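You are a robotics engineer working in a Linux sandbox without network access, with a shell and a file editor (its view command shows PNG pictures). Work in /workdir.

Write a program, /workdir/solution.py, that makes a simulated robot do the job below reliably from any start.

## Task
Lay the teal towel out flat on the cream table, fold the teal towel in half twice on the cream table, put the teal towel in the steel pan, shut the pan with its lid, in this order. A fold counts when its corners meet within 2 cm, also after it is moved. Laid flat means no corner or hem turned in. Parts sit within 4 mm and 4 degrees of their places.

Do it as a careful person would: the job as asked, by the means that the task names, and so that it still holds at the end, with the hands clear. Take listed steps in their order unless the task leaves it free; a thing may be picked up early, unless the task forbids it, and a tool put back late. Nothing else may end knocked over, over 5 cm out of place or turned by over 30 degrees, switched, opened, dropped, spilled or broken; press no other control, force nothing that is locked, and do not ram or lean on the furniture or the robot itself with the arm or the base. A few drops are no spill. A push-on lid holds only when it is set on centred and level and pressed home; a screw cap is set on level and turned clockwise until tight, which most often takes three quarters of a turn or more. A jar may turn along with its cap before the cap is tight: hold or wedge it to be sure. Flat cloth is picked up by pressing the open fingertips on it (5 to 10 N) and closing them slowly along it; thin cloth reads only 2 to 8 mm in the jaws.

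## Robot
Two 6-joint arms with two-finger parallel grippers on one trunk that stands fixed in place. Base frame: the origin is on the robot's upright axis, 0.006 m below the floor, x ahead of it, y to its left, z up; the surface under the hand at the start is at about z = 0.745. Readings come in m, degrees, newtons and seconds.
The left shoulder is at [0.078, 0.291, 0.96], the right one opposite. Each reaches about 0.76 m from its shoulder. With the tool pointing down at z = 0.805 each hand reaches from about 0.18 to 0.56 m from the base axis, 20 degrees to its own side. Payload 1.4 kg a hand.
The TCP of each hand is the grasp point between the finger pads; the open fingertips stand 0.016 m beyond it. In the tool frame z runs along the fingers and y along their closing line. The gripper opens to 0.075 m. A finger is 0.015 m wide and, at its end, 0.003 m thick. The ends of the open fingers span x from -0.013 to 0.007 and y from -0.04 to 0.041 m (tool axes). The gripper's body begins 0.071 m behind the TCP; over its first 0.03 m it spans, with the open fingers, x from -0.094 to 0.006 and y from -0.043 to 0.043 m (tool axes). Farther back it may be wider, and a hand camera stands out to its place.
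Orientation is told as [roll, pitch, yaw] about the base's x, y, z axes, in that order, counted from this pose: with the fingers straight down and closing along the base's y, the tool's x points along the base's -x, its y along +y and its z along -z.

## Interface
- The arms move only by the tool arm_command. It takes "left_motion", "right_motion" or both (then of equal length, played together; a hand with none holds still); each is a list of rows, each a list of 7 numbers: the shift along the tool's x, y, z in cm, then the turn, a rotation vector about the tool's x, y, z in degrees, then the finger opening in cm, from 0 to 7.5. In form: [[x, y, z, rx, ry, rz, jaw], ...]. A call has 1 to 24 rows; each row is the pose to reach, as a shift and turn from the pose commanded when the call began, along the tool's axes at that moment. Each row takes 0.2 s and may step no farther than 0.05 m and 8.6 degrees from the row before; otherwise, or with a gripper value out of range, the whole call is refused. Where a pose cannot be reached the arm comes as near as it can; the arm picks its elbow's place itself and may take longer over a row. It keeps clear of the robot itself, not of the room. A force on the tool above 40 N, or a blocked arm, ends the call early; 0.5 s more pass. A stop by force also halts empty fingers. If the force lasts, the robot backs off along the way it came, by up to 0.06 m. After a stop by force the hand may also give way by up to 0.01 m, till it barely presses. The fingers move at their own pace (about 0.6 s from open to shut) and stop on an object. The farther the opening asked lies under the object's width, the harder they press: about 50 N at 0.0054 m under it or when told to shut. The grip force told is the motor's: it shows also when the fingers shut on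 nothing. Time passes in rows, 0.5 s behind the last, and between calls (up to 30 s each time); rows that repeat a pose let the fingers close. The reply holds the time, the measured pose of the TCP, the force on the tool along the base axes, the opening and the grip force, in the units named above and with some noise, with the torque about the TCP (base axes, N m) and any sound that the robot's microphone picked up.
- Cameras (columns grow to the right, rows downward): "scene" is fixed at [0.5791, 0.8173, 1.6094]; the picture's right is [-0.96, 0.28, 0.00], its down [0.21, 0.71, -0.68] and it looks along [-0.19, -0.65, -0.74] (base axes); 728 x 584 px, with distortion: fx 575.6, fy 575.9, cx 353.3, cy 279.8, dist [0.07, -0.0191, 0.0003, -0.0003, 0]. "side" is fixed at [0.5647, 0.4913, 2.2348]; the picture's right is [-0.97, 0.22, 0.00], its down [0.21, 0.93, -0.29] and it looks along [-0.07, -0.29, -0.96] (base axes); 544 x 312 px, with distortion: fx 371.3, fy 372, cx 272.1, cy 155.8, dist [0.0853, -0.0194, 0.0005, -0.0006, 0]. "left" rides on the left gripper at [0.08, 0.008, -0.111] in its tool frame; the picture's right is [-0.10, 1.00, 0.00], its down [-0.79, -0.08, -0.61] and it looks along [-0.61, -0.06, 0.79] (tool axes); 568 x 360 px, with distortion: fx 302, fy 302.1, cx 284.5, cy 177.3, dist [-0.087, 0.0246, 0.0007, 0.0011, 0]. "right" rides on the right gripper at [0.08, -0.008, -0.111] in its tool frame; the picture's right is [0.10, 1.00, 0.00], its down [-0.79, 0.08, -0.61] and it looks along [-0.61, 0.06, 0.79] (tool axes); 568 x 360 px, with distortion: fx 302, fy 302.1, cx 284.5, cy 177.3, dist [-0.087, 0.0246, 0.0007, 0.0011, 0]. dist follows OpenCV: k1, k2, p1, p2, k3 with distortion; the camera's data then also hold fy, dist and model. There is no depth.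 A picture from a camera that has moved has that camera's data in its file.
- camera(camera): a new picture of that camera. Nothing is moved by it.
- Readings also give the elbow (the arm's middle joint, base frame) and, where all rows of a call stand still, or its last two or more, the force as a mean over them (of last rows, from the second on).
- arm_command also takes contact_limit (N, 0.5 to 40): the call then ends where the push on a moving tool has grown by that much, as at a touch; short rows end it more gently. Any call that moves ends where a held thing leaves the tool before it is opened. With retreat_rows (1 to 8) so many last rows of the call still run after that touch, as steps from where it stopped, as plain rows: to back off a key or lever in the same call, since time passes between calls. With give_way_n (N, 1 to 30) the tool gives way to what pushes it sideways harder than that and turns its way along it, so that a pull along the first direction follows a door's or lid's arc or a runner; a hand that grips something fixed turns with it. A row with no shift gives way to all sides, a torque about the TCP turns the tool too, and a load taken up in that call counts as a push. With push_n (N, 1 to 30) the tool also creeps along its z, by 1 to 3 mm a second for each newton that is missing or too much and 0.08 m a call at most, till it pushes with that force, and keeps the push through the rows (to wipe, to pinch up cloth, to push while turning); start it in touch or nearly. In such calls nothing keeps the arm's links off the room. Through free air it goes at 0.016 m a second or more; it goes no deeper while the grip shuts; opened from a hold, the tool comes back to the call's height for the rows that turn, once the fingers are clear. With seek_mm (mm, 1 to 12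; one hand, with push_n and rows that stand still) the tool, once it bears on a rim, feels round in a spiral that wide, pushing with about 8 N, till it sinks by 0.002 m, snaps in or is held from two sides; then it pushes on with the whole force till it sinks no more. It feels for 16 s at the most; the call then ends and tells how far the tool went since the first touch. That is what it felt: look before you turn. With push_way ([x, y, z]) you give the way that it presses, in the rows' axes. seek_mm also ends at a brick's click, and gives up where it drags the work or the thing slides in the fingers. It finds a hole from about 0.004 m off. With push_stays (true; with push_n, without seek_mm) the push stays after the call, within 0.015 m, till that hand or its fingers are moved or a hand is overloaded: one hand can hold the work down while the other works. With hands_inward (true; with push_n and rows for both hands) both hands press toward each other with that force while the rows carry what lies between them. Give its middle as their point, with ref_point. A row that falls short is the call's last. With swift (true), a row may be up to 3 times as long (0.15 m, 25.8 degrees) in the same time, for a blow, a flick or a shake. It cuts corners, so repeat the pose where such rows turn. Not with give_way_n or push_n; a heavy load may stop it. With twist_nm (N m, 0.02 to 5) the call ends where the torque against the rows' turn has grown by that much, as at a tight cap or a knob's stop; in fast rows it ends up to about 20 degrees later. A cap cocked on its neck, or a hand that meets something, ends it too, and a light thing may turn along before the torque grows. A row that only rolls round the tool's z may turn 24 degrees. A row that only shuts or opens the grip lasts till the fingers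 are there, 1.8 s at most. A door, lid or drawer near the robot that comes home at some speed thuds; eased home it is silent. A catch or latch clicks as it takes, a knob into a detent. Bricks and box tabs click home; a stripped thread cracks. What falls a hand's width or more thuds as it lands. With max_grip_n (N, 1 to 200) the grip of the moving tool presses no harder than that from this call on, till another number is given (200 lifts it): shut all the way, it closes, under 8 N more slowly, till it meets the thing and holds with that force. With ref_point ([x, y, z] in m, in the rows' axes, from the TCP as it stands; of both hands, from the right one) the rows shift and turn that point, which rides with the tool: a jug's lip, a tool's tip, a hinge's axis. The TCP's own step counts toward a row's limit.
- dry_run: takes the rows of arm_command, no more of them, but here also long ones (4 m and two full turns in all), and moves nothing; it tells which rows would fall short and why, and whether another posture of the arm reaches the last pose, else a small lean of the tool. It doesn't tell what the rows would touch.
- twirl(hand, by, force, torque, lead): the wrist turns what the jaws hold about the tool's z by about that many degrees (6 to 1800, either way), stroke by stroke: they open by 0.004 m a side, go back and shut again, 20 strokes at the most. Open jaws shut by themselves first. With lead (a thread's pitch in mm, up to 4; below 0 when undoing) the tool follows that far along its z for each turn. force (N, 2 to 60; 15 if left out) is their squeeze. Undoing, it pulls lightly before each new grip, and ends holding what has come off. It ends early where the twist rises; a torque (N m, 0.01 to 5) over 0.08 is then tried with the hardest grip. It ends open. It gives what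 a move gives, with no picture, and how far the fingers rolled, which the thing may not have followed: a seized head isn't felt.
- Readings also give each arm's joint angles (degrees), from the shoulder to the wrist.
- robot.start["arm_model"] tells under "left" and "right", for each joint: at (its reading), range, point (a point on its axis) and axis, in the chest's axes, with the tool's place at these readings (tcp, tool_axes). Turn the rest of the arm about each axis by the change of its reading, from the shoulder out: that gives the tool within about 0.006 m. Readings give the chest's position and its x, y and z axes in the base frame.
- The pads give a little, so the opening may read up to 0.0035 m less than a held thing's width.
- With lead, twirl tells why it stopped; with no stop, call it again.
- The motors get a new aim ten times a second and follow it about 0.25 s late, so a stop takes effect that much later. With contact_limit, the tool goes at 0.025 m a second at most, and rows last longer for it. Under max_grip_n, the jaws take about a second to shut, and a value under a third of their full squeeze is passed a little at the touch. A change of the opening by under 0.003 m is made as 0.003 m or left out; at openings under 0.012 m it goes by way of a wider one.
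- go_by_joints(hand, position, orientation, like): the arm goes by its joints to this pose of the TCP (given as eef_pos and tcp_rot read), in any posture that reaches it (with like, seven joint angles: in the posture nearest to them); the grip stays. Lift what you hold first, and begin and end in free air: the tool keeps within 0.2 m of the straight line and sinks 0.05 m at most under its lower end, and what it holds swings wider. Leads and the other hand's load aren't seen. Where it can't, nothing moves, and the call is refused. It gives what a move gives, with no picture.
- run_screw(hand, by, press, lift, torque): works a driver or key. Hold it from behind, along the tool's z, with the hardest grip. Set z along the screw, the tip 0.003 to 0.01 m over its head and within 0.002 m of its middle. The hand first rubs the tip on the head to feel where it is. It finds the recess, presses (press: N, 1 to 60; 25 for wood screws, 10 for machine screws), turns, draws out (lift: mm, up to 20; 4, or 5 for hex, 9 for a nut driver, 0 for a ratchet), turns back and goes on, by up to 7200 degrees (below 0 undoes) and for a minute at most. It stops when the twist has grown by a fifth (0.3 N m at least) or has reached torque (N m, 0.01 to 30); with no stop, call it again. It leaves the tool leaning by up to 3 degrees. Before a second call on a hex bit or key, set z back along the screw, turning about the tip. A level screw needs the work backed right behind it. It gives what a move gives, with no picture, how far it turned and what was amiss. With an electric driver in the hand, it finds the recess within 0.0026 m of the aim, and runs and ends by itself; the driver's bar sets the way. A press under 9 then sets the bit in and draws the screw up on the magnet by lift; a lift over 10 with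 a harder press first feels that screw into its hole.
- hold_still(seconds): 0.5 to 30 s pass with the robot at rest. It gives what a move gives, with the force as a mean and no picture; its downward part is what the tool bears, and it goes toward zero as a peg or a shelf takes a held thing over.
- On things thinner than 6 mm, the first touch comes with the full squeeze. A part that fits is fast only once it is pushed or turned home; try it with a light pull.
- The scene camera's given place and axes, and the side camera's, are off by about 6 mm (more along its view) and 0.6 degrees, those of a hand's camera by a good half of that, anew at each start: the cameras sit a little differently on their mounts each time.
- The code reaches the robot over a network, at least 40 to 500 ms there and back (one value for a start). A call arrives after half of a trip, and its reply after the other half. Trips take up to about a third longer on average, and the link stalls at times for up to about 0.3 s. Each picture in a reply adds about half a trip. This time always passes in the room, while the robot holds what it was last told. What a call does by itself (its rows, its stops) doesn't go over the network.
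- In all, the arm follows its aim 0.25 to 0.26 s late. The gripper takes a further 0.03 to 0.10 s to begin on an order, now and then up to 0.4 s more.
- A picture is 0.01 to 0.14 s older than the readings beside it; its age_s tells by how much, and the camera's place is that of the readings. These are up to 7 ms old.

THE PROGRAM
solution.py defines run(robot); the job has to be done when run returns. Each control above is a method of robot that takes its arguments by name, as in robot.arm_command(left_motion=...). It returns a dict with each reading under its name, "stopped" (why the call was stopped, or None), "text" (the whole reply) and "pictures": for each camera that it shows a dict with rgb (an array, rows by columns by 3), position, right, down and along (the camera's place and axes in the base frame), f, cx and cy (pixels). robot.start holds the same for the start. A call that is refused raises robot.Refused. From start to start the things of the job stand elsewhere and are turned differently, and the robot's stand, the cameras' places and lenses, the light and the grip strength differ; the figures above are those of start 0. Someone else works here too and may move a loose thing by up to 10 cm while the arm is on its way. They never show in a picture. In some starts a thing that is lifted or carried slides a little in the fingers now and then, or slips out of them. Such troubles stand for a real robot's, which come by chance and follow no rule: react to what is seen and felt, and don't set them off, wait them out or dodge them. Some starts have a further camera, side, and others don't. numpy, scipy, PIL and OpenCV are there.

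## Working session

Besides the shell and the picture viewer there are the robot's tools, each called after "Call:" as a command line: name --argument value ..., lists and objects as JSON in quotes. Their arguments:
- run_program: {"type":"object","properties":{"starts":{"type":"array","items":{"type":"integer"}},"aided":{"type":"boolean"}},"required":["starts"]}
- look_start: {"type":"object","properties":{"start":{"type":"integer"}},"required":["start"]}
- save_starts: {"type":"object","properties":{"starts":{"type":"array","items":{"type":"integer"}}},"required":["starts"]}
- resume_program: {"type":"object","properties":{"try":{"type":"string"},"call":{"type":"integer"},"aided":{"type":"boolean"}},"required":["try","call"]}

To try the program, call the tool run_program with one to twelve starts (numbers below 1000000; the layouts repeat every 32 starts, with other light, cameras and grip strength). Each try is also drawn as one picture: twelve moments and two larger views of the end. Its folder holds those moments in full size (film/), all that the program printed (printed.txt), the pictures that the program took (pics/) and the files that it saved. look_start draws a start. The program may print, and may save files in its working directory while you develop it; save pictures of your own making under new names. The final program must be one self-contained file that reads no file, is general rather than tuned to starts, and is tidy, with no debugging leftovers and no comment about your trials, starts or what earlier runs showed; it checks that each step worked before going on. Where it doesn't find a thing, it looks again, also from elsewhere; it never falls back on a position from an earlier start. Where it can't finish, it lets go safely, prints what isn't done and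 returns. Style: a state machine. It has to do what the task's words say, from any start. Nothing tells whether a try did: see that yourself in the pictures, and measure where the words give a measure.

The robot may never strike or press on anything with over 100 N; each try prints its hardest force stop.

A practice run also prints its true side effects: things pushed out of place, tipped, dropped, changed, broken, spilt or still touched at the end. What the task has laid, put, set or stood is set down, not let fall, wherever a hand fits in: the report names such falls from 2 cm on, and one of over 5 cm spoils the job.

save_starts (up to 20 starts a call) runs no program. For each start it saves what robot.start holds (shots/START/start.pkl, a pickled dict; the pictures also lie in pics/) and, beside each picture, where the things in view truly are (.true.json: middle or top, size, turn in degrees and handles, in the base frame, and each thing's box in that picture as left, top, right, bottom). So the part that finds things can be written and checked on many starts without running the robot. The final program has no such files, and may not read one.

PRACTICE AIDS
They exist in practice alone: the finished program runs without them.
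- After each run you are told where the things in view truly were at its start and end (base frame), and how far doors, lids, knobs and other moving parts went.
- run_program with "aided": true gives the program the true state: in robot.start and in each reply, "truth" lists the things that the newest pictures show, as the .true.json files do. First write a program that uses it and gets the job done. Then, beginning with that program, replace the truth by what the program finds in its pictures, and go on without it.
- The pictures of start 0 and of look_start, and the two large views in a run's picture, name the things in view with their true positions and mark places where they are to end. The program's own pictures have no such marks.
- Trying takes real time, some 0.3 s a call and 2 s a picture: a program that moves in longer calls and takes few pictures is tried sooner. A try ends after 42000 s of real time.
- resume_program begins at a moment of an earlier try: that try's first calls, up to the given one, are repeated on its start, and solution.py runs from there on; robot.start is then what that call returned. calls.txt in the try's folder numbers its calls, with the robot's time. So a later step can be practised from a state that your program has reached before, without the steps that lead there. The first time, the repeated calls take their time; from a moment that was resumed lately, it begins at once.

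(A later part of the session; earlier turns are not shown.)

Call:
run_program --starts '[2,3,4,9,11,15,19,20,21,25,28,29]' --aided true

```text
start 2: the program ran to its end; ended at 626 s after 363 calls; force stops 0; side effects: none; picture: runs/046_start2/film.png
truly, at the start (base frame, m): teal towel middle [0.397, 0.07, 0.757], its own corners [[0.495, 0.107, 0.74], [0.384, -0.011, 0.738], [0.442, 0.024, 0.786], [0.316, 0.199, 0.739]], 26% lying open; cream table top [0.478, 0.038, 0.736], turned -87.0 degrees; steel pan top [0.319, -0.289, 0.74], turned -176.0 degrees; steel pan middle [0.319, -0.289, 0.766], turned -176.0 degrees; clear pan lid middle [0.394, 0.478, 0.756], turned 11.0 degrees
truly, at the end (base frame, m): teal towel middle [0.326, -0.268, 0.753], its own corners [[0.4, -0.362, 0.777], [0.405, -0.369, 0.765], [0.396, -0.365, 0.752], [0.396, -0.357, 0.781]], 25% lying open; cream table top [0.478, 0.038, 0.736], turned -87.0 degrees; steel pan top [0.317, -0.286, 0.74], turned -176.0 degrees; steel pan middle [0.317, -0.286, 0.766], turned -176.0 degrees; clear pan lid middle [0.319, -0.285, 0.808], turned 4.0 degrees

start 3: the program ran to its end; ended at 1624 s after 958 calls; force stops 0; side effects: none; picture: runs/046_start3/film.png
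truly, at the start (base frame, m): teal towel middle [0.302, 0.071, 0.758], its own corners [[0.372, 0.149, 0.739], [0.316, -0.012, 0.737], [0.381, 0.042, 0.751], [0.17, 0.146, 0.737]], 24% lying open; cream table top [0.473, 0.071, 0.734], turned -84.0 degrees; steel pan top [0.463, -0.233, 0.738], turned -96.0 degrees; steel pan middle [0.463, -0.233, 0.764], turned -96.0 degrees; clear pan lid middle [0.3, 0.407, 0.754], turned 34.0 degrees
truly, at the end (base frame, m): teal towel middle [0.473, -0.242, 0.752], its own corners [[0.369, -0.284, 0.762], [0.363, -0.283, 0.741], [0.358, -0.294, 0.742], [0.356, -0.288, 0.755]], 25% lying open; cream table top [0.473, 0.071, 0.734], turned -84.0 degrees; steel pan top [0.463, -0.233, 0.738], turned -96.0 degrees; steel pan middle [0.463, -0.233, 0.764], turned -96.0 degrees; clear pan lid middle [0.363, 0.115, 0.754], turned 85.0 degrees

start 4: the program ran to its end; ended at 1441 s after 697 calls; force stops 0; side effects: none; picture: runs/046_start4/film.png
truly, at the start (base frame, m): teal towel middle [0.469, 0.015, 0.761], its own corners [[0.56, 0.077, 0.746], [0.478, -0.063, 0.742], [0.489, -0.004, 0.812], [0.361, 0.116, 0.742]], 28% lying open; cream table top [0.522, 0.02, 0.74], turned -92.0 degrees; steel pan top [0.421, -0.308, 0.743], turned 27.0 degrees; steel pan middle [0.421, -0.308, 0.769], turned 27.0 degrees; clear pan lid middle [0.384, 0.387, 0.759], turned -109.0 degrees
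truly, at the end (base frame, m): teal towel middle [0.419, -0.302, 0.757], its own corners [[0.534, -0.356, 0.758], [0.531, -0.357, 0.746], [0.518, -0.365, 0.746], [0.527, -0.352, 0.766]], 25% lying open; cream table top [0.522, 0.02, 0.74], turned -92.0 degrees; steel pan top [0.419, -0.308, 0.743], turned 27.0 degrees; steel pan middle [0.419, -0.308, 0.769], turned 27.0 degrees; clear pan lid middle [0.42, -0.306, 0.811], turned -153.0 degrees

start 9: the program ran to its end; ended at 1602 s after 868 calls; force stops 0; side effects: face towel is still touched; picture: runs/046_start9/film.png
truly, at the start (base frame, m): teal towel middle [0.303, -0.24, 0.755], its own corners [[0.405, -0.224, 0.735], [0.269, -0.318, 0.735], [0.343, -0.305, 0.768], [0.249, -0.098, 0.735]], 25% lying open; cream table top [0.392, -0.294, 0.732], turned -138.0 degrees; steel pan top [0.095, -0.549, 0.736], turned -156.0 degrees; steel pan middle [0.095, -0.549, 0.762], turned -156.0 degrees; clear pan lid middle [0.614, 0.031, 0.752], turned 129.0 degrees
truly, at the end (base frame, m): teal towel middle [0.437, -0.206, 0.748], its own corners [[0.386, -0.094, 0.738], [0.472, -0.384, 0.739], [0.456, -0.41, 0.763], [0.398, -0.082, 0.739]], 31% lying open; cream table top [0.392, -0.294, 0.732], turned -138.0 degrees; steel pan top [0.095, -0.549, 0.736], turned -156.0 degrees; steel pan middle [0.095, -0.549, 0.762], turned -156.0 degrees; clear pan lid middle [0.642, 0.175, 0.752], turned -134.0 degrees

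start 11: the program ran to its end; ended at 860 s after 493 calls; force stops 0; side effects: none; picture: runs/046_start11/film.png
truly, at the start (base frame, m): teal towel middle [0.391, -0.135, 0.771], its own corners [[0.479, -0.072, 0.756], [0.402, -0.22, 0.753], [0.45, -0.175, 0.793], [0.278, -0.04, 0.753]], 26% lying open; cream table top [0.468, -0.143, 0.75], turned -99.0 degrees; steel pan top [0.409, -0.467, 0.754], turned 40.0 degrees; steel pan middle [0.409, -0.467, 0.78], turned 40.0 degrees; clear pan lid middle [0.476, 0.196, 0.77], turned -138.0 degrees
truly, at the end (base frame, m): teal towel middle [0.42, -0.486, 0.768], its own corners [[0.311, -0.433, 0.757], [0.307, -0.468, 0.77], [0.299, -0.466, 0.762], [0.302, -0.461, 0.759]], 25% lying open; cream table top [0.468, -0.143, 0.75], turned -99.0 degrees; steel pan top [0.401, -0.472, 0.754], turned 43.0 degrees; steel pan middle [0.401, -0.472, 0.78], turned 43.0 degrees; clear pan lid middle [0.401, -0.47, 0.822], turned -137.0 degrees

start 15: the program ran to its end; ended at 1623 s after 945 calls; force stops 0; side effects: none; picture: runs/046_start15/film.png
truly, at the start (base frame, m): teal towel middle [0.437, -0.016, 0.755], its own corners [[0.534, 0.037, 0.739], [0.455, -0.087, 0.745], [0.46, -0.044, 0.791], [0.341, 0.098, 0.736]], 27% lying open; cream table top [0.465, -0.042, 0.733], turned -95.0 degrees; steel pan top [0.446, -0.356, 0.737], turned -63.0 degrees; steel pan middle [0.446, -0.356, 0.763], turned -63.0 degrees; clear pan lid middle [0.381, 0.319, 0.753], turned -24.0 degrees
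truly, at the end (base frame, m): teal towel middle [0.464, -0.365, 0.75], its own corners [[0.393, -0.468, 0.745], [0.387, -0.461, 0.743], [0.394, -0.45, 0.74], [0.398, -0.466, 0.76]], 26% lying open; cream table top [0.465, -0.042, 0.733], turned -95.0 degrees; steel pan top [0.446, -0.356, 0.737], turned -63.0 degrees; steel pan middle [0.446, -0.356, 0.763], turned -63.0 degrees; clear pan lid middle [0.371, -0.015, 0.753], turned -64.0 degrees

start 19: the program ran to its end; ended at 1134 s after 607 calls; force stops 0; side effects: none; picture: runs/046_start19/film.png
truly, at the start (base frame, m): teal towel middle [0.554, 0.051, 0.753], its own corners [[0.626, 0.132, 0.737], [0.586, -0.028, 0.734], [0.608, 0.03, 0.78], [0.424, 0.121, 0.734]], 26% lying open; cream table top [0.609, 0.058, 0.731], turned -92.0 degrees; steel pan top [0.54, -0.322, 0.735], turned -108.0 degrees; steel pan middle [0.54, -0.322, 0.761], turned -108.0 degrees; clear pan lid middle [0.523, 0.427, 0.751], turned -3.0 degrees
truly, at the end (base frame, m): teal towel middle [0.555, -0.328, 0.748], its own corners [[0.434, -0.328, 0.745], [0.44, -0.359, 0.756], [0.43, -0.355, 0.749], [0.435, -0.353, 0.741]], 26% lying open; cream table top [0.609, 0.058, 0.731], turned -92.0 degrees; steel pan top [0.543, -0.323, 0.735], turned -107.0 degrees; steel pan middle [0.543, -0.323, 0.761], turned -107.0 degrees; clear pan lid middle [0.545, -0.322, 0.803], turned 73.0 degrees

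start 20: the program ran to its end; ended at 641 s after 328 calls; force stops 1, the hardest at 40 N; side effects: none; picture: runs/046_start20/film.png
truly, at the start (base frame, m): teal towel middle [0.373, 0.063, 0.757], its own corners [[0.44, 0.149, 0.74], [0.406, -0.012, 0.737], [0.422, 0.055, 0.793], [0.24, 0.125, 0.738]], 26% lying open; cream table top [0.477, 0.082, 0.735], turned -76.0 degrees; steel pan top [0.567, -0.218, 0.739], turned -179.0 degrees; steel pan middle [0.567, -0.218, 0.765], turned -179.0 degrees; clear pan lid middle [0.321, 0.413, 0.755], turned 166.0 degrees
truly, at the end (base frame, m): teal towel middle [0.578, -0.192, 0.755], its own corners [[0.639, -0.285, 0.76], [0.635, -0.284, 0.744], [0.619, -0.292, 0.742], [0.637, -0.288, 0.767]], 23% lying open; cream table top [0.477, 0.082, 0.735], turned -76.0 degrees; steel pan top [0.566, -0.218, 0.739], turned -178.0 degrees; steel pan middle [0.566, -0.218, 0.765], turned -178.0 degrees; clear pan lid middle [0.568, -0.217, 0.807], turned 2.0 degrees

start 21: the program ran to its end; ended at 577 s after 340 calls; force stops 0; side effects: none; picture: runs/046_start21/film.png
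truly, at the start (base frame, m): teal towel middle [0.498, 0.032, 0.767], its own corners [[0.586, 0.095, 0.75], [0.508, -0.049, 0.748], [0.543, 0.01, 0.804], [0.388, 0.129, 0.748]], 26% lying open; cream table top [0.602, 0.02, 0.745], turned -93.0 degrees; steel pan top [0.546, -0.378, 0.749], turned 118.0 degrees; steel pan middle [0.546, -0.378, 0.775], turned 118.0 degrees; clear pan lid middle [0.534, 0.382, 0.765], turned 104.0 degrees
truly, at the end (base frame, m): teal towel middle [0.565, -0.385, 0.767], its own corners [[0.499, -0.482, 0.768], [0.492, -0.472, 0.755], [0.478, -0.458, 0.752], [0.5, -0.479, 0.776]], 24% lying open; cream table top [0.602, 0.02, 0.745], turned -93.0 degrees; steel pan top [0.546, -0.38, 0.749], turned 119.0 degrees; steel pan middle [0.546, -0.38, 0.775], turned 119.0 degrees; clear pan lid middle [0.548, -0.381, 0.817], turned 119.0 degrees

start 25: the program ran to its end; ended at 1605 s after 756 calls; force stops 0; side effects: none; picture: runs/046_start25/film.png
truly, at the start (base frame, m): teal towel middle [0.34, 0.313, 0.766], its own corners [[0.427, 0.368, 0.747], [0.335, 0.225, 0.746], [0.412, 0.258, 0.761], [0.233, 0.418, 0.746]], 25% lying open; cream table top [0.473, 0.337, 0.743], turned -76.0 degrees; steel pan top [0.468, -0.051, 0.747], turned -113.0 degrees; steel pan middle [0.468, -0.051, 0.773], turned -113.0 degrees; clear pan lid middle [0.347, 0.722, 0.763], turned -178.0 degrees
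truly, at the end (base frame, m): teal towel middle [0.374, 0.397, 0.756], its own corners [[0.342, 0.541, 0.746], [0.44, 0.151, 0.746], [0.351, 0.336, 0.746], [0.403, 0.613, 0.772]], 46% lying open; cream table top [0.473, 0.337, 0.743], turned -76.0 degrees; steel pan top [0.468, -0.051, 0.747], turned -113.0 degrees; steel pan middle [0.468, -0.051, 0.773], turned -113.0 degrees; clear pan lid middle [0.185, 0.768, 0.763], turned 112.0 degrees

start 28: the program ran to its end; ended at 1600 s after 1029 calls; force stops 0; side effects: face towel is still touched; picture: runs/046_start28/film.png
truly, at the start (base frame, m): teal towel middle [0.503, -0.155, 0.762], its own corners [[0.528, -0.057, 0.742], [0.555, -0.218, 0.741], [0.587, -0.143, 0.756], [0.351, -0.141, 0.741]], 24% lying open; cream table top [0.54, -0.094, 0.738], turned -77.0 degrees; steel pan top [0.465, -0.462, 0.742], turned -168.0 degrees; steel pan middle [0.465, -0.462, 0.768], turned -168.0 degrees; clear pan lid middle [0.396, 0.231, 0.758], turned -32.0 degrees
truly, at the end (base frame, m): teal towel middle [0.355, 0.045, 0.75], its own corners [[0.522, -0.139, 0.743], [0.399, 0.216, 0.741], [0.308, 0.204, 0.763], [0.243, -0.168, 0.76]], 70% lying open; cream table top [0.54, -0.094, 0.738], turned -77.0 degrees; steel pan top [0.465, -0.462, 0.742], turned -168.0 degrees; steel pan middle [0.465, -0.462, 0.768], turned -168.0 degrees; clear pan lid middle [0.476, 0.449, 0.758], turned -84.0 degrees

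start 29: the program ran to its end; ended at 1152 s after 654 calls; force stops 0; side effects: none; picture: runs/046_start29/film.png
truly, at the start (base frame, m): teal towel middle [0.509, 0.091, 0.753], its own corners [[0.581, 0.172, 0.736], [0.537, 0.014, 0.734], [0.558, 0.079, 0.789], [0.381, 0.162, 0.734]], 26% lying open; cream table top [0.614, 0.103, 0.731], turned -80.0 degrees; steel pan top [0.573, -0.267, 0.735], turned -167.0 degrees; steel pan middle [0.573, -0.267, 0.761], turned -167.0 degrees; clear pan lid middle [0.424, 0.417, 0.751], turned -79.0 degrees
truly, at the end (base frame, m): teal towel middle [0.571, -0.241, 0.755], its own corners [[0.658, -0.339, 0.739], [0.632, -0.336, 0.738], [0.631, -0.178, 0.762], [0.655, -0.333, 0.746]], 23% lying open; cream table top [0.614, 0.103, 0.731], turned -80.0 degrees; steel pan top [0.572, -0.267, 0.735], turned -167.0 degrees; steel pan middle [0.572, -0.267, 0.761], turned -167.0 degrees; clear pan lid middle [0.571, -0.266, 0.803], turned -167.0 degrees
```

```bash
cd /workdir; cat dev/brief.py; python3 dev/brief.py 046 | cut -c1-1500
```

```text
import sys,glob,re
AB=dict(CALIBRATE='cal',CLEAR_SITE='cs',INSPECT='I',GRAB='G',TAKE_TAIL='t',HAND_OVER='h',STRETCH='S',TAKE_FLAP='flap',TAKE_HEM='hem',LAY_OUT='L',SMOOTH='sm',FOLD_ONCE='F1',FOLD_AGAIN='F2',RECOVER='')
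for f in sorted(glob.glob(f'/workdir/runs/{sys.argv[1]}_*/log.txt'),key=lambda f:int(f.split('start')[1].split('/')[0])):
    o=[]
    for l in open(f):
        m=re.match(r'(\d+) t(\d+) ([A-Z_]+)',l)
        if m:o.append(AB.get(m[3],m[3].lower())+('@'+m[1] if m[3] in('FOLD_ONCE','FOLD_AGAIN','STOW','SHUT_PAN','LAY_OUT') else ''))
        elif ' shape ' in l:
            t=l.split('| ')[1].strip();o[-1]+='('+(t.split()[1] if t.startswith(('open','GAP')) else t.split(' at')[0][5:].replace(' ','') if t else l.split('area ')[1].split()[0])+')'
        elif ' span ' in l:o[-1]+=l.split()[-1][1:4]
        elif 'FAILED' in l:o.append('!'+l.split()[2]+':'+l.split()[3].split(':')[0])
        elif ' laid ' in l and 'GAP' in l:o[-1]+='('+l.split()[4]+')'
        elif ' LID ' in l:o.append(re.sub(r' \[\[.*','',l.split('LID')[1].strip()))
        elif 'Error' in l:o.append(l.strip())
    print(f.split('start')[1].split('/')[0]+':',*[x for x in o if x])
2: cal cs cs I(0.26) G t t S.49 flap L@173.36 I(0.98) sm I(1.0) F1@198 I([-18,7,7][8,-1,9]) F2@235 I(21) stow@261(14) check_pan(14) fetch_lid fetch_lid shut_pan@309 check_lid [2, 1, 42] 0.0 tilt 0 GAP 15
3: cal cs cs I(0.24) G t t S.36 h t S.45 h t S.51 flap L@234.38 I(0.66) G t t S.45 h t S.49 flap L@389 !394:tighten cs I(0.34) G t t S.49 flap L@522.38 I(0.95) sm I(1.0) F1@552 I([17,0,6][8,0,10]) F2@591 I(20) G t S.53 flap L@708 !709:guide cs I(0.31) G t t S.51 flap L@820.38 I(1.0) sm I(1.0) F1@853 I([8,1,6][8,-3,10]) F2@891 I(20) stow@917(15) check_pan(15) fetch_lid
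4: cal cs cs I(0.28) G t t S.51 flap L@159.37 I(0.97) sm I(1.0) hem L@209.38 I(0.99) sm I(1.0) hem L@259.38 I(0.97) sm I(0.98) hem L@309.38 I(0.93) sm I(0.97) hem L@359.38 I(0.98) sm I(1.0) F1@385 I([0,0,0][7,-2,5]) F2@421 I(0.31) G t S.46 flap L@521.37 I(0.99) F1@537 I([13,4,3][8,1,5]) F2@573 I(14) stow@599(17) check_pan(17) fetch_lid fetch_lid shut_pan@642 check_lid [1, 2, 42] 0.0 tilt 0 GAP 18
9: cal cs cs I(0.25) G t t S.38 h t S.45 h t S.51 flap L@221.36 I(0.96) sm I(1.0) hem L@270.38 I(1.0) sm I(1.0) F1@296 I([0,0,0][10,2,4]) F2@332 !332:plan_second_fold I([0,0,0][10,2,4]) F2@344 !344:plan_second_fold I([0,0,0][10,2,4]) F2@356 !356:plan_second_fold cs I([0,0,0][10,2,4]) G t S.51 flap L@437.37 I(1.0) sm I(1.0) F1@463 I([8,-1,3][10,1,6]) F2@500 !500:plan_second_fold cs I([8,-1,3][10,1,6]) G t S.51 flap L@580.37 I(1.0) sm I(1.0) F1@606 I([9,0,3][11,0,6]) F2@643 !643:plan_second_fold cs I([9,0,3][11,0,6]) G t t S.44 h t S.37 h t S.42 h t S.42 cs I([-45,-22,3][12,12,1]) G
11: cal cs cs I(0.26) G t t S.48 flap L@145.42 I(0.9) sm I(0.96) hem L@205.39 I(0.89) sm I(0.93) hem L@253.39 I(0.89) sm I(0.93) hem L@301.40 I(0.97) sm I(1.0) F1@329 I([9,3,9][13,3,4]) F2@365 I(14) stow@391(36) check_pan(36) fetch_lid fetch_lid shut_pan@434 check_lid [0, 2, 42] 0.0 tilt 0 GAP 35
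15: cal cs cs I(0.27) G t t S.52 flap L@162.37 I(0.97) sm I(1.0) F1@188 I([9,2,5][7,-3,5]) F2@223 I(13) stow@249(18) check_pan(18) fetch_lid fetch_lid shut_pan@292 !297:look_from_above free_lid !321:grasp free_lid !345:grasp free_lid !369:grasp free_lid !393:grasp free_lid !417:grasp free_lid !441:grasp free_lid !465:grasp free_lid !489:grasp free_lid !513:grasp free_lid !537:grasp free_lid !561:grasp free_lid !585:grasp free_lid !609:grasp free_lid !633:grasp free_lid !657:grasp free_lid !681:grasp free_lid !705:grasp free_lid !729:grasp free_lid !753:grasp free_lid !777:grasp free_lid !801:grasp free_lid !825:grasp free_lid !849:grasp free_lid !873:grasp free_lid !897:grasp free_lid !921:grasp free_lid !945:grasp
19: cal cs cs I(0.26) G t t !123:guide cs I(0.31) G t t S.34 h t S.36 h t S.40 h t t t t S.51 flap L@420.38 I(0.98) sm I(1.0) F1@446 I([9,0,5][14,-1,3]) F2@484 I(15) stow@511(32) check_pan(32) fetch_lid fetch_lid shut_pan@554 check_lid [2, 1, 42] 0.0 tilt 0 GAP 32
20: cal cs cs I(0.26) G t t S.52 flap L@150.38 I(1.0) F1@166 I([9,4,2][7,0,5]) F2@203 I(11) stow@229(21) check_pan(21) fetch_lid fetch_lid shut_pan@273 check_lid [2, 1, 42] 0.0 tilt 0 GAP 21
21: cal cs cs I(0.26) G t t S.46 flap L@166.38 I(1.0) F1@182 I([8,1,5][9,1,6]) F2@217 I(16) stow@243(32) check_pan(32) fetch_lid fetch_lid shut_pan@287 check_lid [2, -1, 42] 0.0 tilt 0 GAP 32
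25: cal cs !37:guide cs cs I(0.25) G t t !112:guide cs I(0.28) G t S.49 flap L@193.36 I(0.99) sm I(1.0) F1@218 !229:grip_pose cs I(0.3) G t !294:grip_pose cs I(0.46) G t t t !388:grip_pose cs I(0.27) G t !431:grip_pose cs I(0.37) G t !472:grip_pose cs I(0.31) G t !516:corner cs I(0.38) G t t !572:guide cs I(0.16) G t !615:grip_pose cs I(0.27) G t !658:grip_pose cs I(0.41) G t !702:grip_pose cs I(0.46) G t !756:corner
28: cal cs cs I(0.24) G t t S.48 flap L@148.36 I(0.89) sm I(0.97) hem L@197.38 I(1.0) F1@213 I([10,0,4][12,-1,3]) F2@247 I(22) G t t S.48 flap L@365.38 I(0.61) G t t S.51 flap L@488.36 I(0.81) hem L@524.41 I(0.99) F1@543 I([10,-6,6][8,-4,9]) F2@577 I(22) G t S.47 flap L@666.43 !676:lay_out cs I(0.35) G t t S.46 flap L@809.40 I(0.78) hem L@848.39 I(0.75) hem L@888.41 I(0.72) hem L@939.40 I(0.74) hem L@991.39 I(0.79) hem
29: cal cs cs I(0.26) G t t S.51 flap L@152.38 I(1.0) F1@168 I([-13,-5,8][12,-3,2]) F2@203 I(23) stow@229(163) check_pan(0.23) fetch_lid fetch_lid shut_pan@272 !287:grasp free_lid !310:grasp free_lid !333:grasp free_lid !356:grasp free_lid !379:grasp free_lid !402:grasp free_lid !425:grasp free_lid !448:grasp free_lid !471:grasp free_lid !494:grasp free_lid !517:grasp free_lid !540:grasp free_lid !563:grasp free_lid !586:grasp free_lid fetch_lid shut_pan@603 check_lid [-1, 1, 42] 0.0 tilt 0 open 0.23
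```

```bash
cd /workdir && for s in 2 3 4 11 15 19 20 21 29; do echo "== $s"; grep -E "fold2|GAP|stow " runs/046_start$s/log.txt | grep -v LID | sed -E 's/shape \[[^]]*\] //' | cut -c1-260; done
```

```text
== 2
     253 fold2 0 0.17 depth 14 aside 45 open 0.0038
     261 yaw -1 area 0.034 size [159, 229] w [142, 141] l [218, 219] ang [120, 132, 108, 108] rag 10 | GAP 21 [[6, -10, 5], [-13, -2, 10], [6, 2, 19], [0, 9, 31]] at [410, 69]
     264 stow EndGrip(hand='right', lean=0.0) [0.3491, -0.3574] 0.016 -85.6104 15
     275 up o8.3 GAP 26 [[8, -7, 19], [-16, 1, 24], [8, 4, 41], [-1, 2, 47]]
     279 hang o7.7 GAP 25 [[8, -12, 288], [-9, -7, 271], [5, 9, 297], [-5, 10, 303]]
     283 laid o39.7 GAP 14 [[5, -6, 27], [-3, -2, 14], [0, 2, 39], [-2, 6, 43]]
     292 yaw 5 area 0.033 size [154, 231] w [145, 143] l [221, 217] ang [107, 114, 103, 80] rag 10 | GAP 14 [[-3, -2, 14], [5, -6, 27], [0, 2, 39], [-3, 6, 43]] at [402, -365]
== 3
     609 fold2 0 0.17 depth 14 aside 45 open 0.0038
     617 yaw 3 area 0.034 size [158, 241] w [131, 143] l [222, 231] ang [123, 119, 115, 105] rag 12 | GAP 20 [[-7, -3, 0], [10, -2, 6], [3, -7, 11], [-6, 10, 21]] at [410, 80]
     909 fold2 0 0.165 depth 16 aside 48 open 0.004
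     917 yaw 1 area 0.034 size [150, 244] w [128, 138] l [214, 236] ang [112, 129, 136, 100] rag 12 | GAP 20 [[1, -3, 0], [9, -2, 6], [-1, -3, 12], [-8, 9, 19]] at [410, 74]
     920 stow EndGrip(hand='right', lean=0.0) [0.3894, -0.2538] 0.016 -185.0122 15
     931 up o12.9 GAP 18 [[-4, -7, 8], [1, -7, 21], [8, 5, 35], [-4, 9, 46]]
     935 hang o11.8 GAP 27 [[-3, -13, 272], [3, -8, 283], [3, 7, 304], [-3, 14, 304]]
     939 laid o40.1 GAP 15 [[-4, 1, 4], [7, -3, 5], [1, -5, 18], [-4, 7, 25]]
     943 yaw 87 area 0.028 size [149, 222] w [119, 150] l [167, 214] ang [111, 96, 97, 111] rag 25 | GAP 15 [[2, 4, 4], [-3, -7, 5], [-5, -1, 18], [8, 3, 25]] at [361, -287]
== 4
     439 fold2 0 0.19 depth 31 aside 43 open 0.0126
     591 fold2 0 0.185 depth 12 aside 44 open 0.0041
     599 yaw -4 area 0.033 size [153, 227] w [141, 143] l [215, 220] ang [121, 122, 108, 97] rag 8 | GAP 14 [[-8, -1, 1], [4, 3, 2], [5, -7, 12], [-1, 6, 21]] at [407, 48]
     602 stow EndGrip(hand='right', lean=0.0) [0.4764, -0.3636] 0.016 -62.314 15
     613 up o8.1 GAP 18 [[-11, -3, 15], [2, -1, 12], [7, -2, 29], [2, 7, 37]]
     617 hang o8.1 GAP 20 [[-9, -8, 283], [5, -8, 285], [6, 5, 300], [-2, 11, 303]]
     621 laid o40.3 GAP 17 [[-11, -2, 5], [3, -1, 5], [6, -1, 17], [3, 5, 25]]
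     625 yaw 33 area 0.030 size [151, 220] w [121, 136] l [208, 212] ang [108, 117, 115, 94] rag 18 | GAP 17 [[3, 0, 5], [-9, -8, 5], [6, 1, 17], [0, 5, 25]] at [529, -357]
== 11
     383 fold2 0 0.325 depth 15 aside 49 open 0.0043
     391 yaw -1 area 0.033 size [152, 227] w [140, 148] l [219, 214] ang [119, 113, 94, 105] rag 6 | GAP 14 [[-8, -4, 2], [6, -1, 5], [5, -4, 10], [-3, 8, 18]] at [418, 26]
     394 stow EndGrip(hand='right', lean=0.0) [0.3422, -0.436] 0.016 -229.9096 15
     405 up o8.4 GAP 21 [[-11, -4, 16], [2, -4, 20], [5, -4, 27], [3, 11, 38]]
     409 hang o8.0 GAP 28 [[-14, -10, 277], [2, -7, 276], [10, 4, 283], [3, 13, 291]]
     413 laid o40.1 GAP 36 [[-21, -14, 6], [4, 1, 8], [10, 2, 11], [7, 10, 19]]
     417 yaw 42 area 0.028 size [150, 219] w [138, 96] l [215, 202] ang [104, 96, 54, 120] rag 33 | GAP 36 [[8, 24, 6], [-3, -4, 8], [-7, -8, 11], [2, -12, 19]] at [314, -447]
== 15
     241 fold2 0 0.265 depth 12 aside 44 open 0.0041
     249 yaw -3 area 0.033 size [154, 236] w [139, 127] l [223, 229] ang [111, 115, 117, 96] rag 18 | GAP 13 [[-6, -3, 0], [2, -1, 5], [5, -3, 11], [-1, 8, 20]] at [414, 59]
     252 stow EndGrip(hand='right', lean=0.0) [0.3922, -0.4209] 0.016 -152.8055 15
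     263 up o8.9 GAP 24 [[-10, -6, 16], [-1, -3, 19], [10, 7, 21], [1, 2, 47]]
     267 hang o8.7 GAP 16 [[-7, -8, 282], [2, 1, 292], [7, -1, 303], [-2, 7, 313]]
     271 laid o39.8 GAP 18 [[-10, 6, 4], [-3, -5, 7], [6, -3, 9], [7, 2, 24]]
     275 yaw 110 area 0.031 size [150, 221] w [134, 143] l [208, 199] ang [145, 101, 104, 113] rag 12 | GAP 18 [[1, 11, 4], [-6, 0, 7], [0, -7, 9], [5, -5, 24]] at [393, -461]
== 19
     502 fold2 0 0.205 depth 15 aside 46 open 0.0043
     511 yaw -1 area 0.033 size [151, 233] w [137, 134] l [212, 222] ang [119, 126, 131, 100] rag 9 | GAP 15 [[-7, -2, 4], [6, -3, 8], [5, -4, 14], [-3, 9, 21]] at [451, 65]
     514 stow EndGrip(hand='right', lean=0.0) [0.4649, -0.3274] 0.016 -196.614 15
     525 up o9.0 GAP 20 [[-11, -4, 20], [2, -3, 24], [8, 1, 46], [0, 6, 48]]
     529 hang o8.7 GAP 21 [[-13, -7, 269], [3, 1, 272], [7, 0, 292], [2, 6, 293]]
     533 laid o39.7 GAP 32 [[-19, -7, 15], [4, 2, 11], [7, -3, 19], [8, 8, 26]]
     537 yaw 70 area 0.030 size [158, 224] w [141, 105] l [220, 217] ang [94, 93, 47, 114] rag 31 | GAP 32 [[1, -4, 11], [-2, 21, 15], [-5, -6, 19], [6, -10, 26]] at [432, -347]
== 20
     221 fold2 0 0.135 depth 12 aside 45 open 0.004
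     229 yaw -2 area 0.034 size [152, 233] w [141, 145] l [220, 220] ang [107, 123, 101, 107] rag 7 | GAP 11 [[-4, -4, 4], [5, -1, 6], [2, -2, 14], [-4, 6, 23]] at [420, 54]
     232 stow EndGrip(hand='right', lean=0.2617993877991494) [0.5912, -0.2871] 0.016 -89.8787 20
     244 up o7.7 GAP 19 [[-7, -7, 4], [1, -4, 12], [4, 2, 29], [2, 9, 40]]
     248 hang o7.1 GAP 43 [[-4, -17, 278], [-4, -16, 287], [7, 6, 302], [0, 26, 310]]
     252 laid o40.3 GAP 21 [[-14, -4, 8], [3, 3, 10], [7, 2, 27], [4, -2, 33]]
     256 yaw -3 area 0.026 size [148, 219] w [53, 144] l [199, 217] ang [128, 119, 121, 96] rag 34 | GAP 21 [[-14, -5, 8], [2, 4, 10], [6, 3, 27], [4, -2, 33]] at [633, -288]
== 21
     235 fold2 0 0.24 depth 14 aside 43 open 0.0041
     243 yaw 0 area 0.033 size [154, 228] w [137, 148] l [217, 216] ang [116, 117, 102, 105] rag 6 | GAP 16 [[-7, -5, 4], [1, -3, 8], [6, -1, 15], [0, 9, 24]] at [457, 66]
     246 stow EndGrip(hand='right', lean=0.0) [0.4982, -0.4366] 0.016 -151.5874 15
     257 up o9.1 GAP 15 [[-8, -6, 19], [3, 1, 29], [5, 1, 40], [1, 4, 45]]
     261 hang o8.8 GAP 13 [[-6, -6, 281], [3, 0, 294], [4, 2, 305], [-2, 4, 309]]
     265 laid o39.8 GAP 32 [[-19, -5, 8], [0, 0, 10], [12, 2, 24], [8, 4, 32]]
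     269 yaw 106 area 0.029 size [170, 216] w [141, 123] l [186, 196] ang [131, 100, 54, 133] rag 25 | GAP 32 [[-14, 14, 8], [0, 1, 10], [7, -10, 24], [7, -6, 32]] at [491, -470]
== 29
     221 fold2 0 0.19 depth 11 aside 46 open 0.0043
     229 yaw 6 area 0.033 size [153, 227] w [139, 150] l [214, 221] ang [106, 110, 98, 100] rag 6 | GAP 23 [[1, 1, 3], [-12, -4, 9], [11, -1, 10], [0, 5, 20]] at [442, 87]
     232 stow EndGrip(hand='right', lean=0.3490658503988659) [0.6097, -0.3135] 0.016 -77.0676 20
     243 up o7.6 GAP 23 [[-7, -12, 16], [-10, 7, 29], [11, -3, 45], [5, 8, 52]]
     247 hang o6.9 GAP 56 [[32, -18, 141], [-22, -2, 278], [-1, 6, 297], [-8, 14, 299]]
     251 laid o39.9 GAP 163 [[13, 119, 31], [-20, -36, 7], [4, -44, 8], [3, -38, 15]]
```

```bash
cd /workdir && cat dev/show.py; python3 dev/show.py 4 480 046_11:405,409,413,417 046_19:525,529,533,537 046_21:257,261,265,269 046_20:244,248,252,256 046_29:243,247,251,255
```

```text
exec(open('/workdir/dev/load.py').read())
# usage: show.py cols w run:from-to[:cam] ...
ims=[]
for a in sys.argv[3:]:
    a=a.split(':');C=calls(a[0].replace('_','_start'))
    for part in a[1].split(','):
        lo,hi=(part.split('-')*2)[:2]
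        for n in range(int(lo),min(int(hi)+1,len(C))):
            for k,v in C[n][2]['pictures'].items():
                if len(a)>2 and k[0] not in a[2]:continue
                im=cv2.imdecode(v['rgb'],1)[...,::-1]
                if k=='scene' and len(a)>2 and 'z' in a[2]:
                    p=Picture(k,dict(v,rgb=im[...,::-1]));lab,m=ndimage.label(p.towel)
                    if m:
                        r,c=np.nonzero(lab==np.bincount(lab.ravel())[1:].argmax()+1);w=max(130,np.ptp(c)//2+15,int(np.ptp(r)*.63)+15);h=int(w*.8)
                        im=np.pad(im,((300,300),(300,300),(0,0)));y=(r.min()+r.max())//2+300;x=(c.min()+c.max())//2+300;im=im[y-h:y+h,x-w:x+w]
                if k!='scene' and len(a)>2 and 'c' in a[2]:im=im[10:270,122:447]
                ims.append((f'{a[0]} {n}',np.ascontiguousarray(im)))
mont(ims,'/workdir/dev/t.png',int(sys.argv[1]),int(sys.argv[2]))
```

View /workdir/dev/t.png

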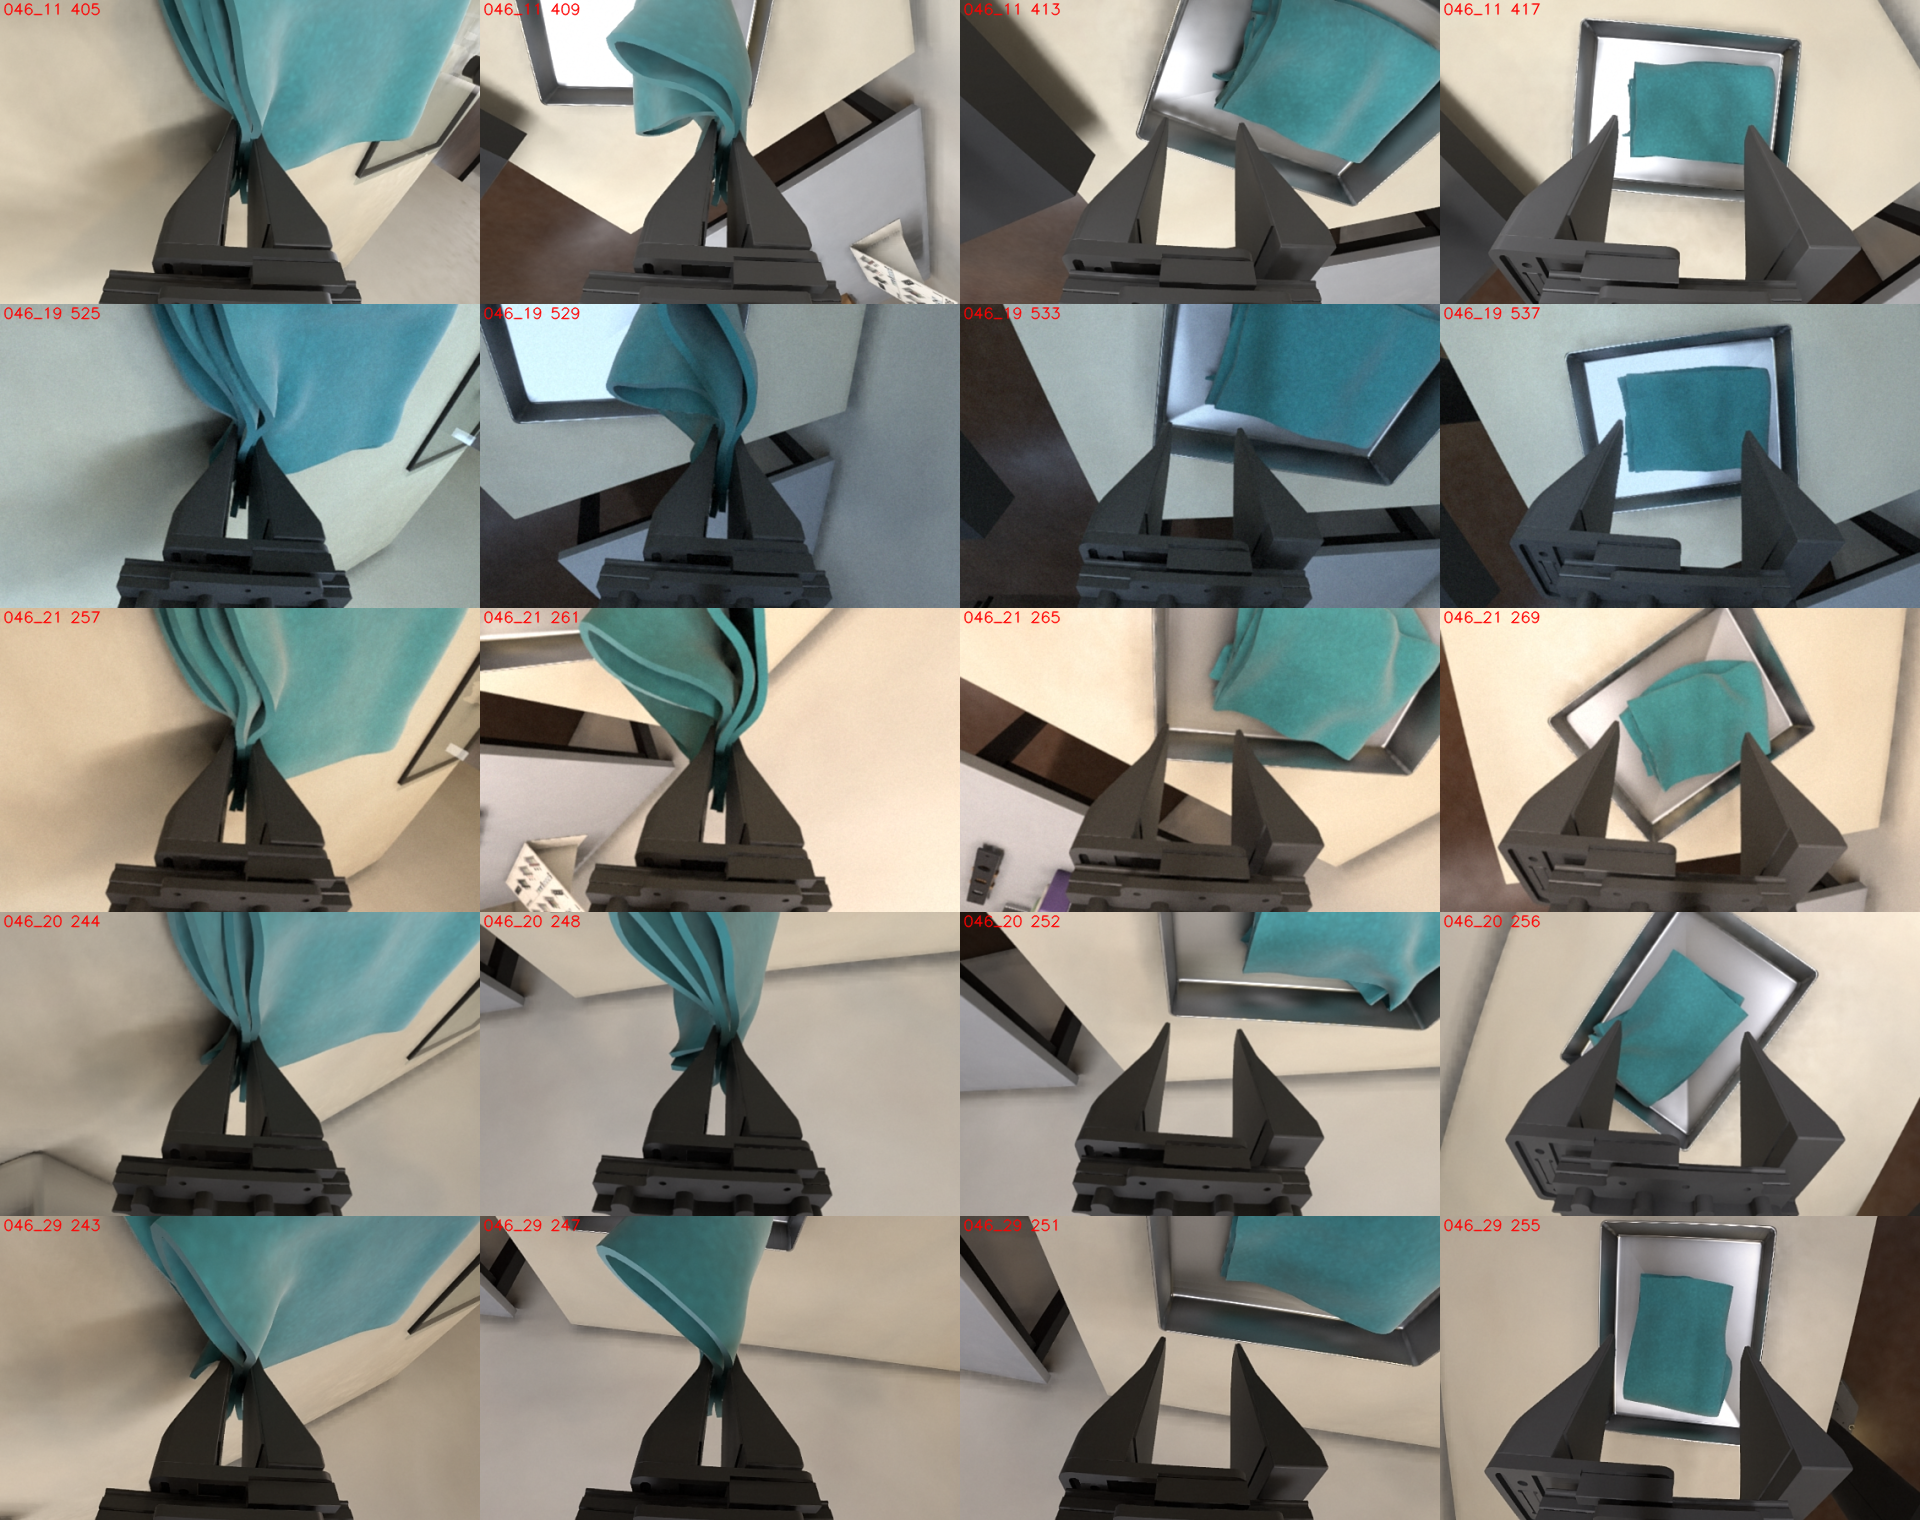

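```bash
cd /workdir && python3 dev/show.py 5 380 046_11:408:sz 046_19:528:sz 046_21:260:sz 046_20:247:sz 046_29:246:sz 046_2:278:sz 046_3:934:sz 046_4:616:sz 046_15:266:sz 046_15:271,275:rc 046_2:283:rc 046_3:939:rc 046_4:621:rc 046_11:413:rc
```

```text
(no output)
```

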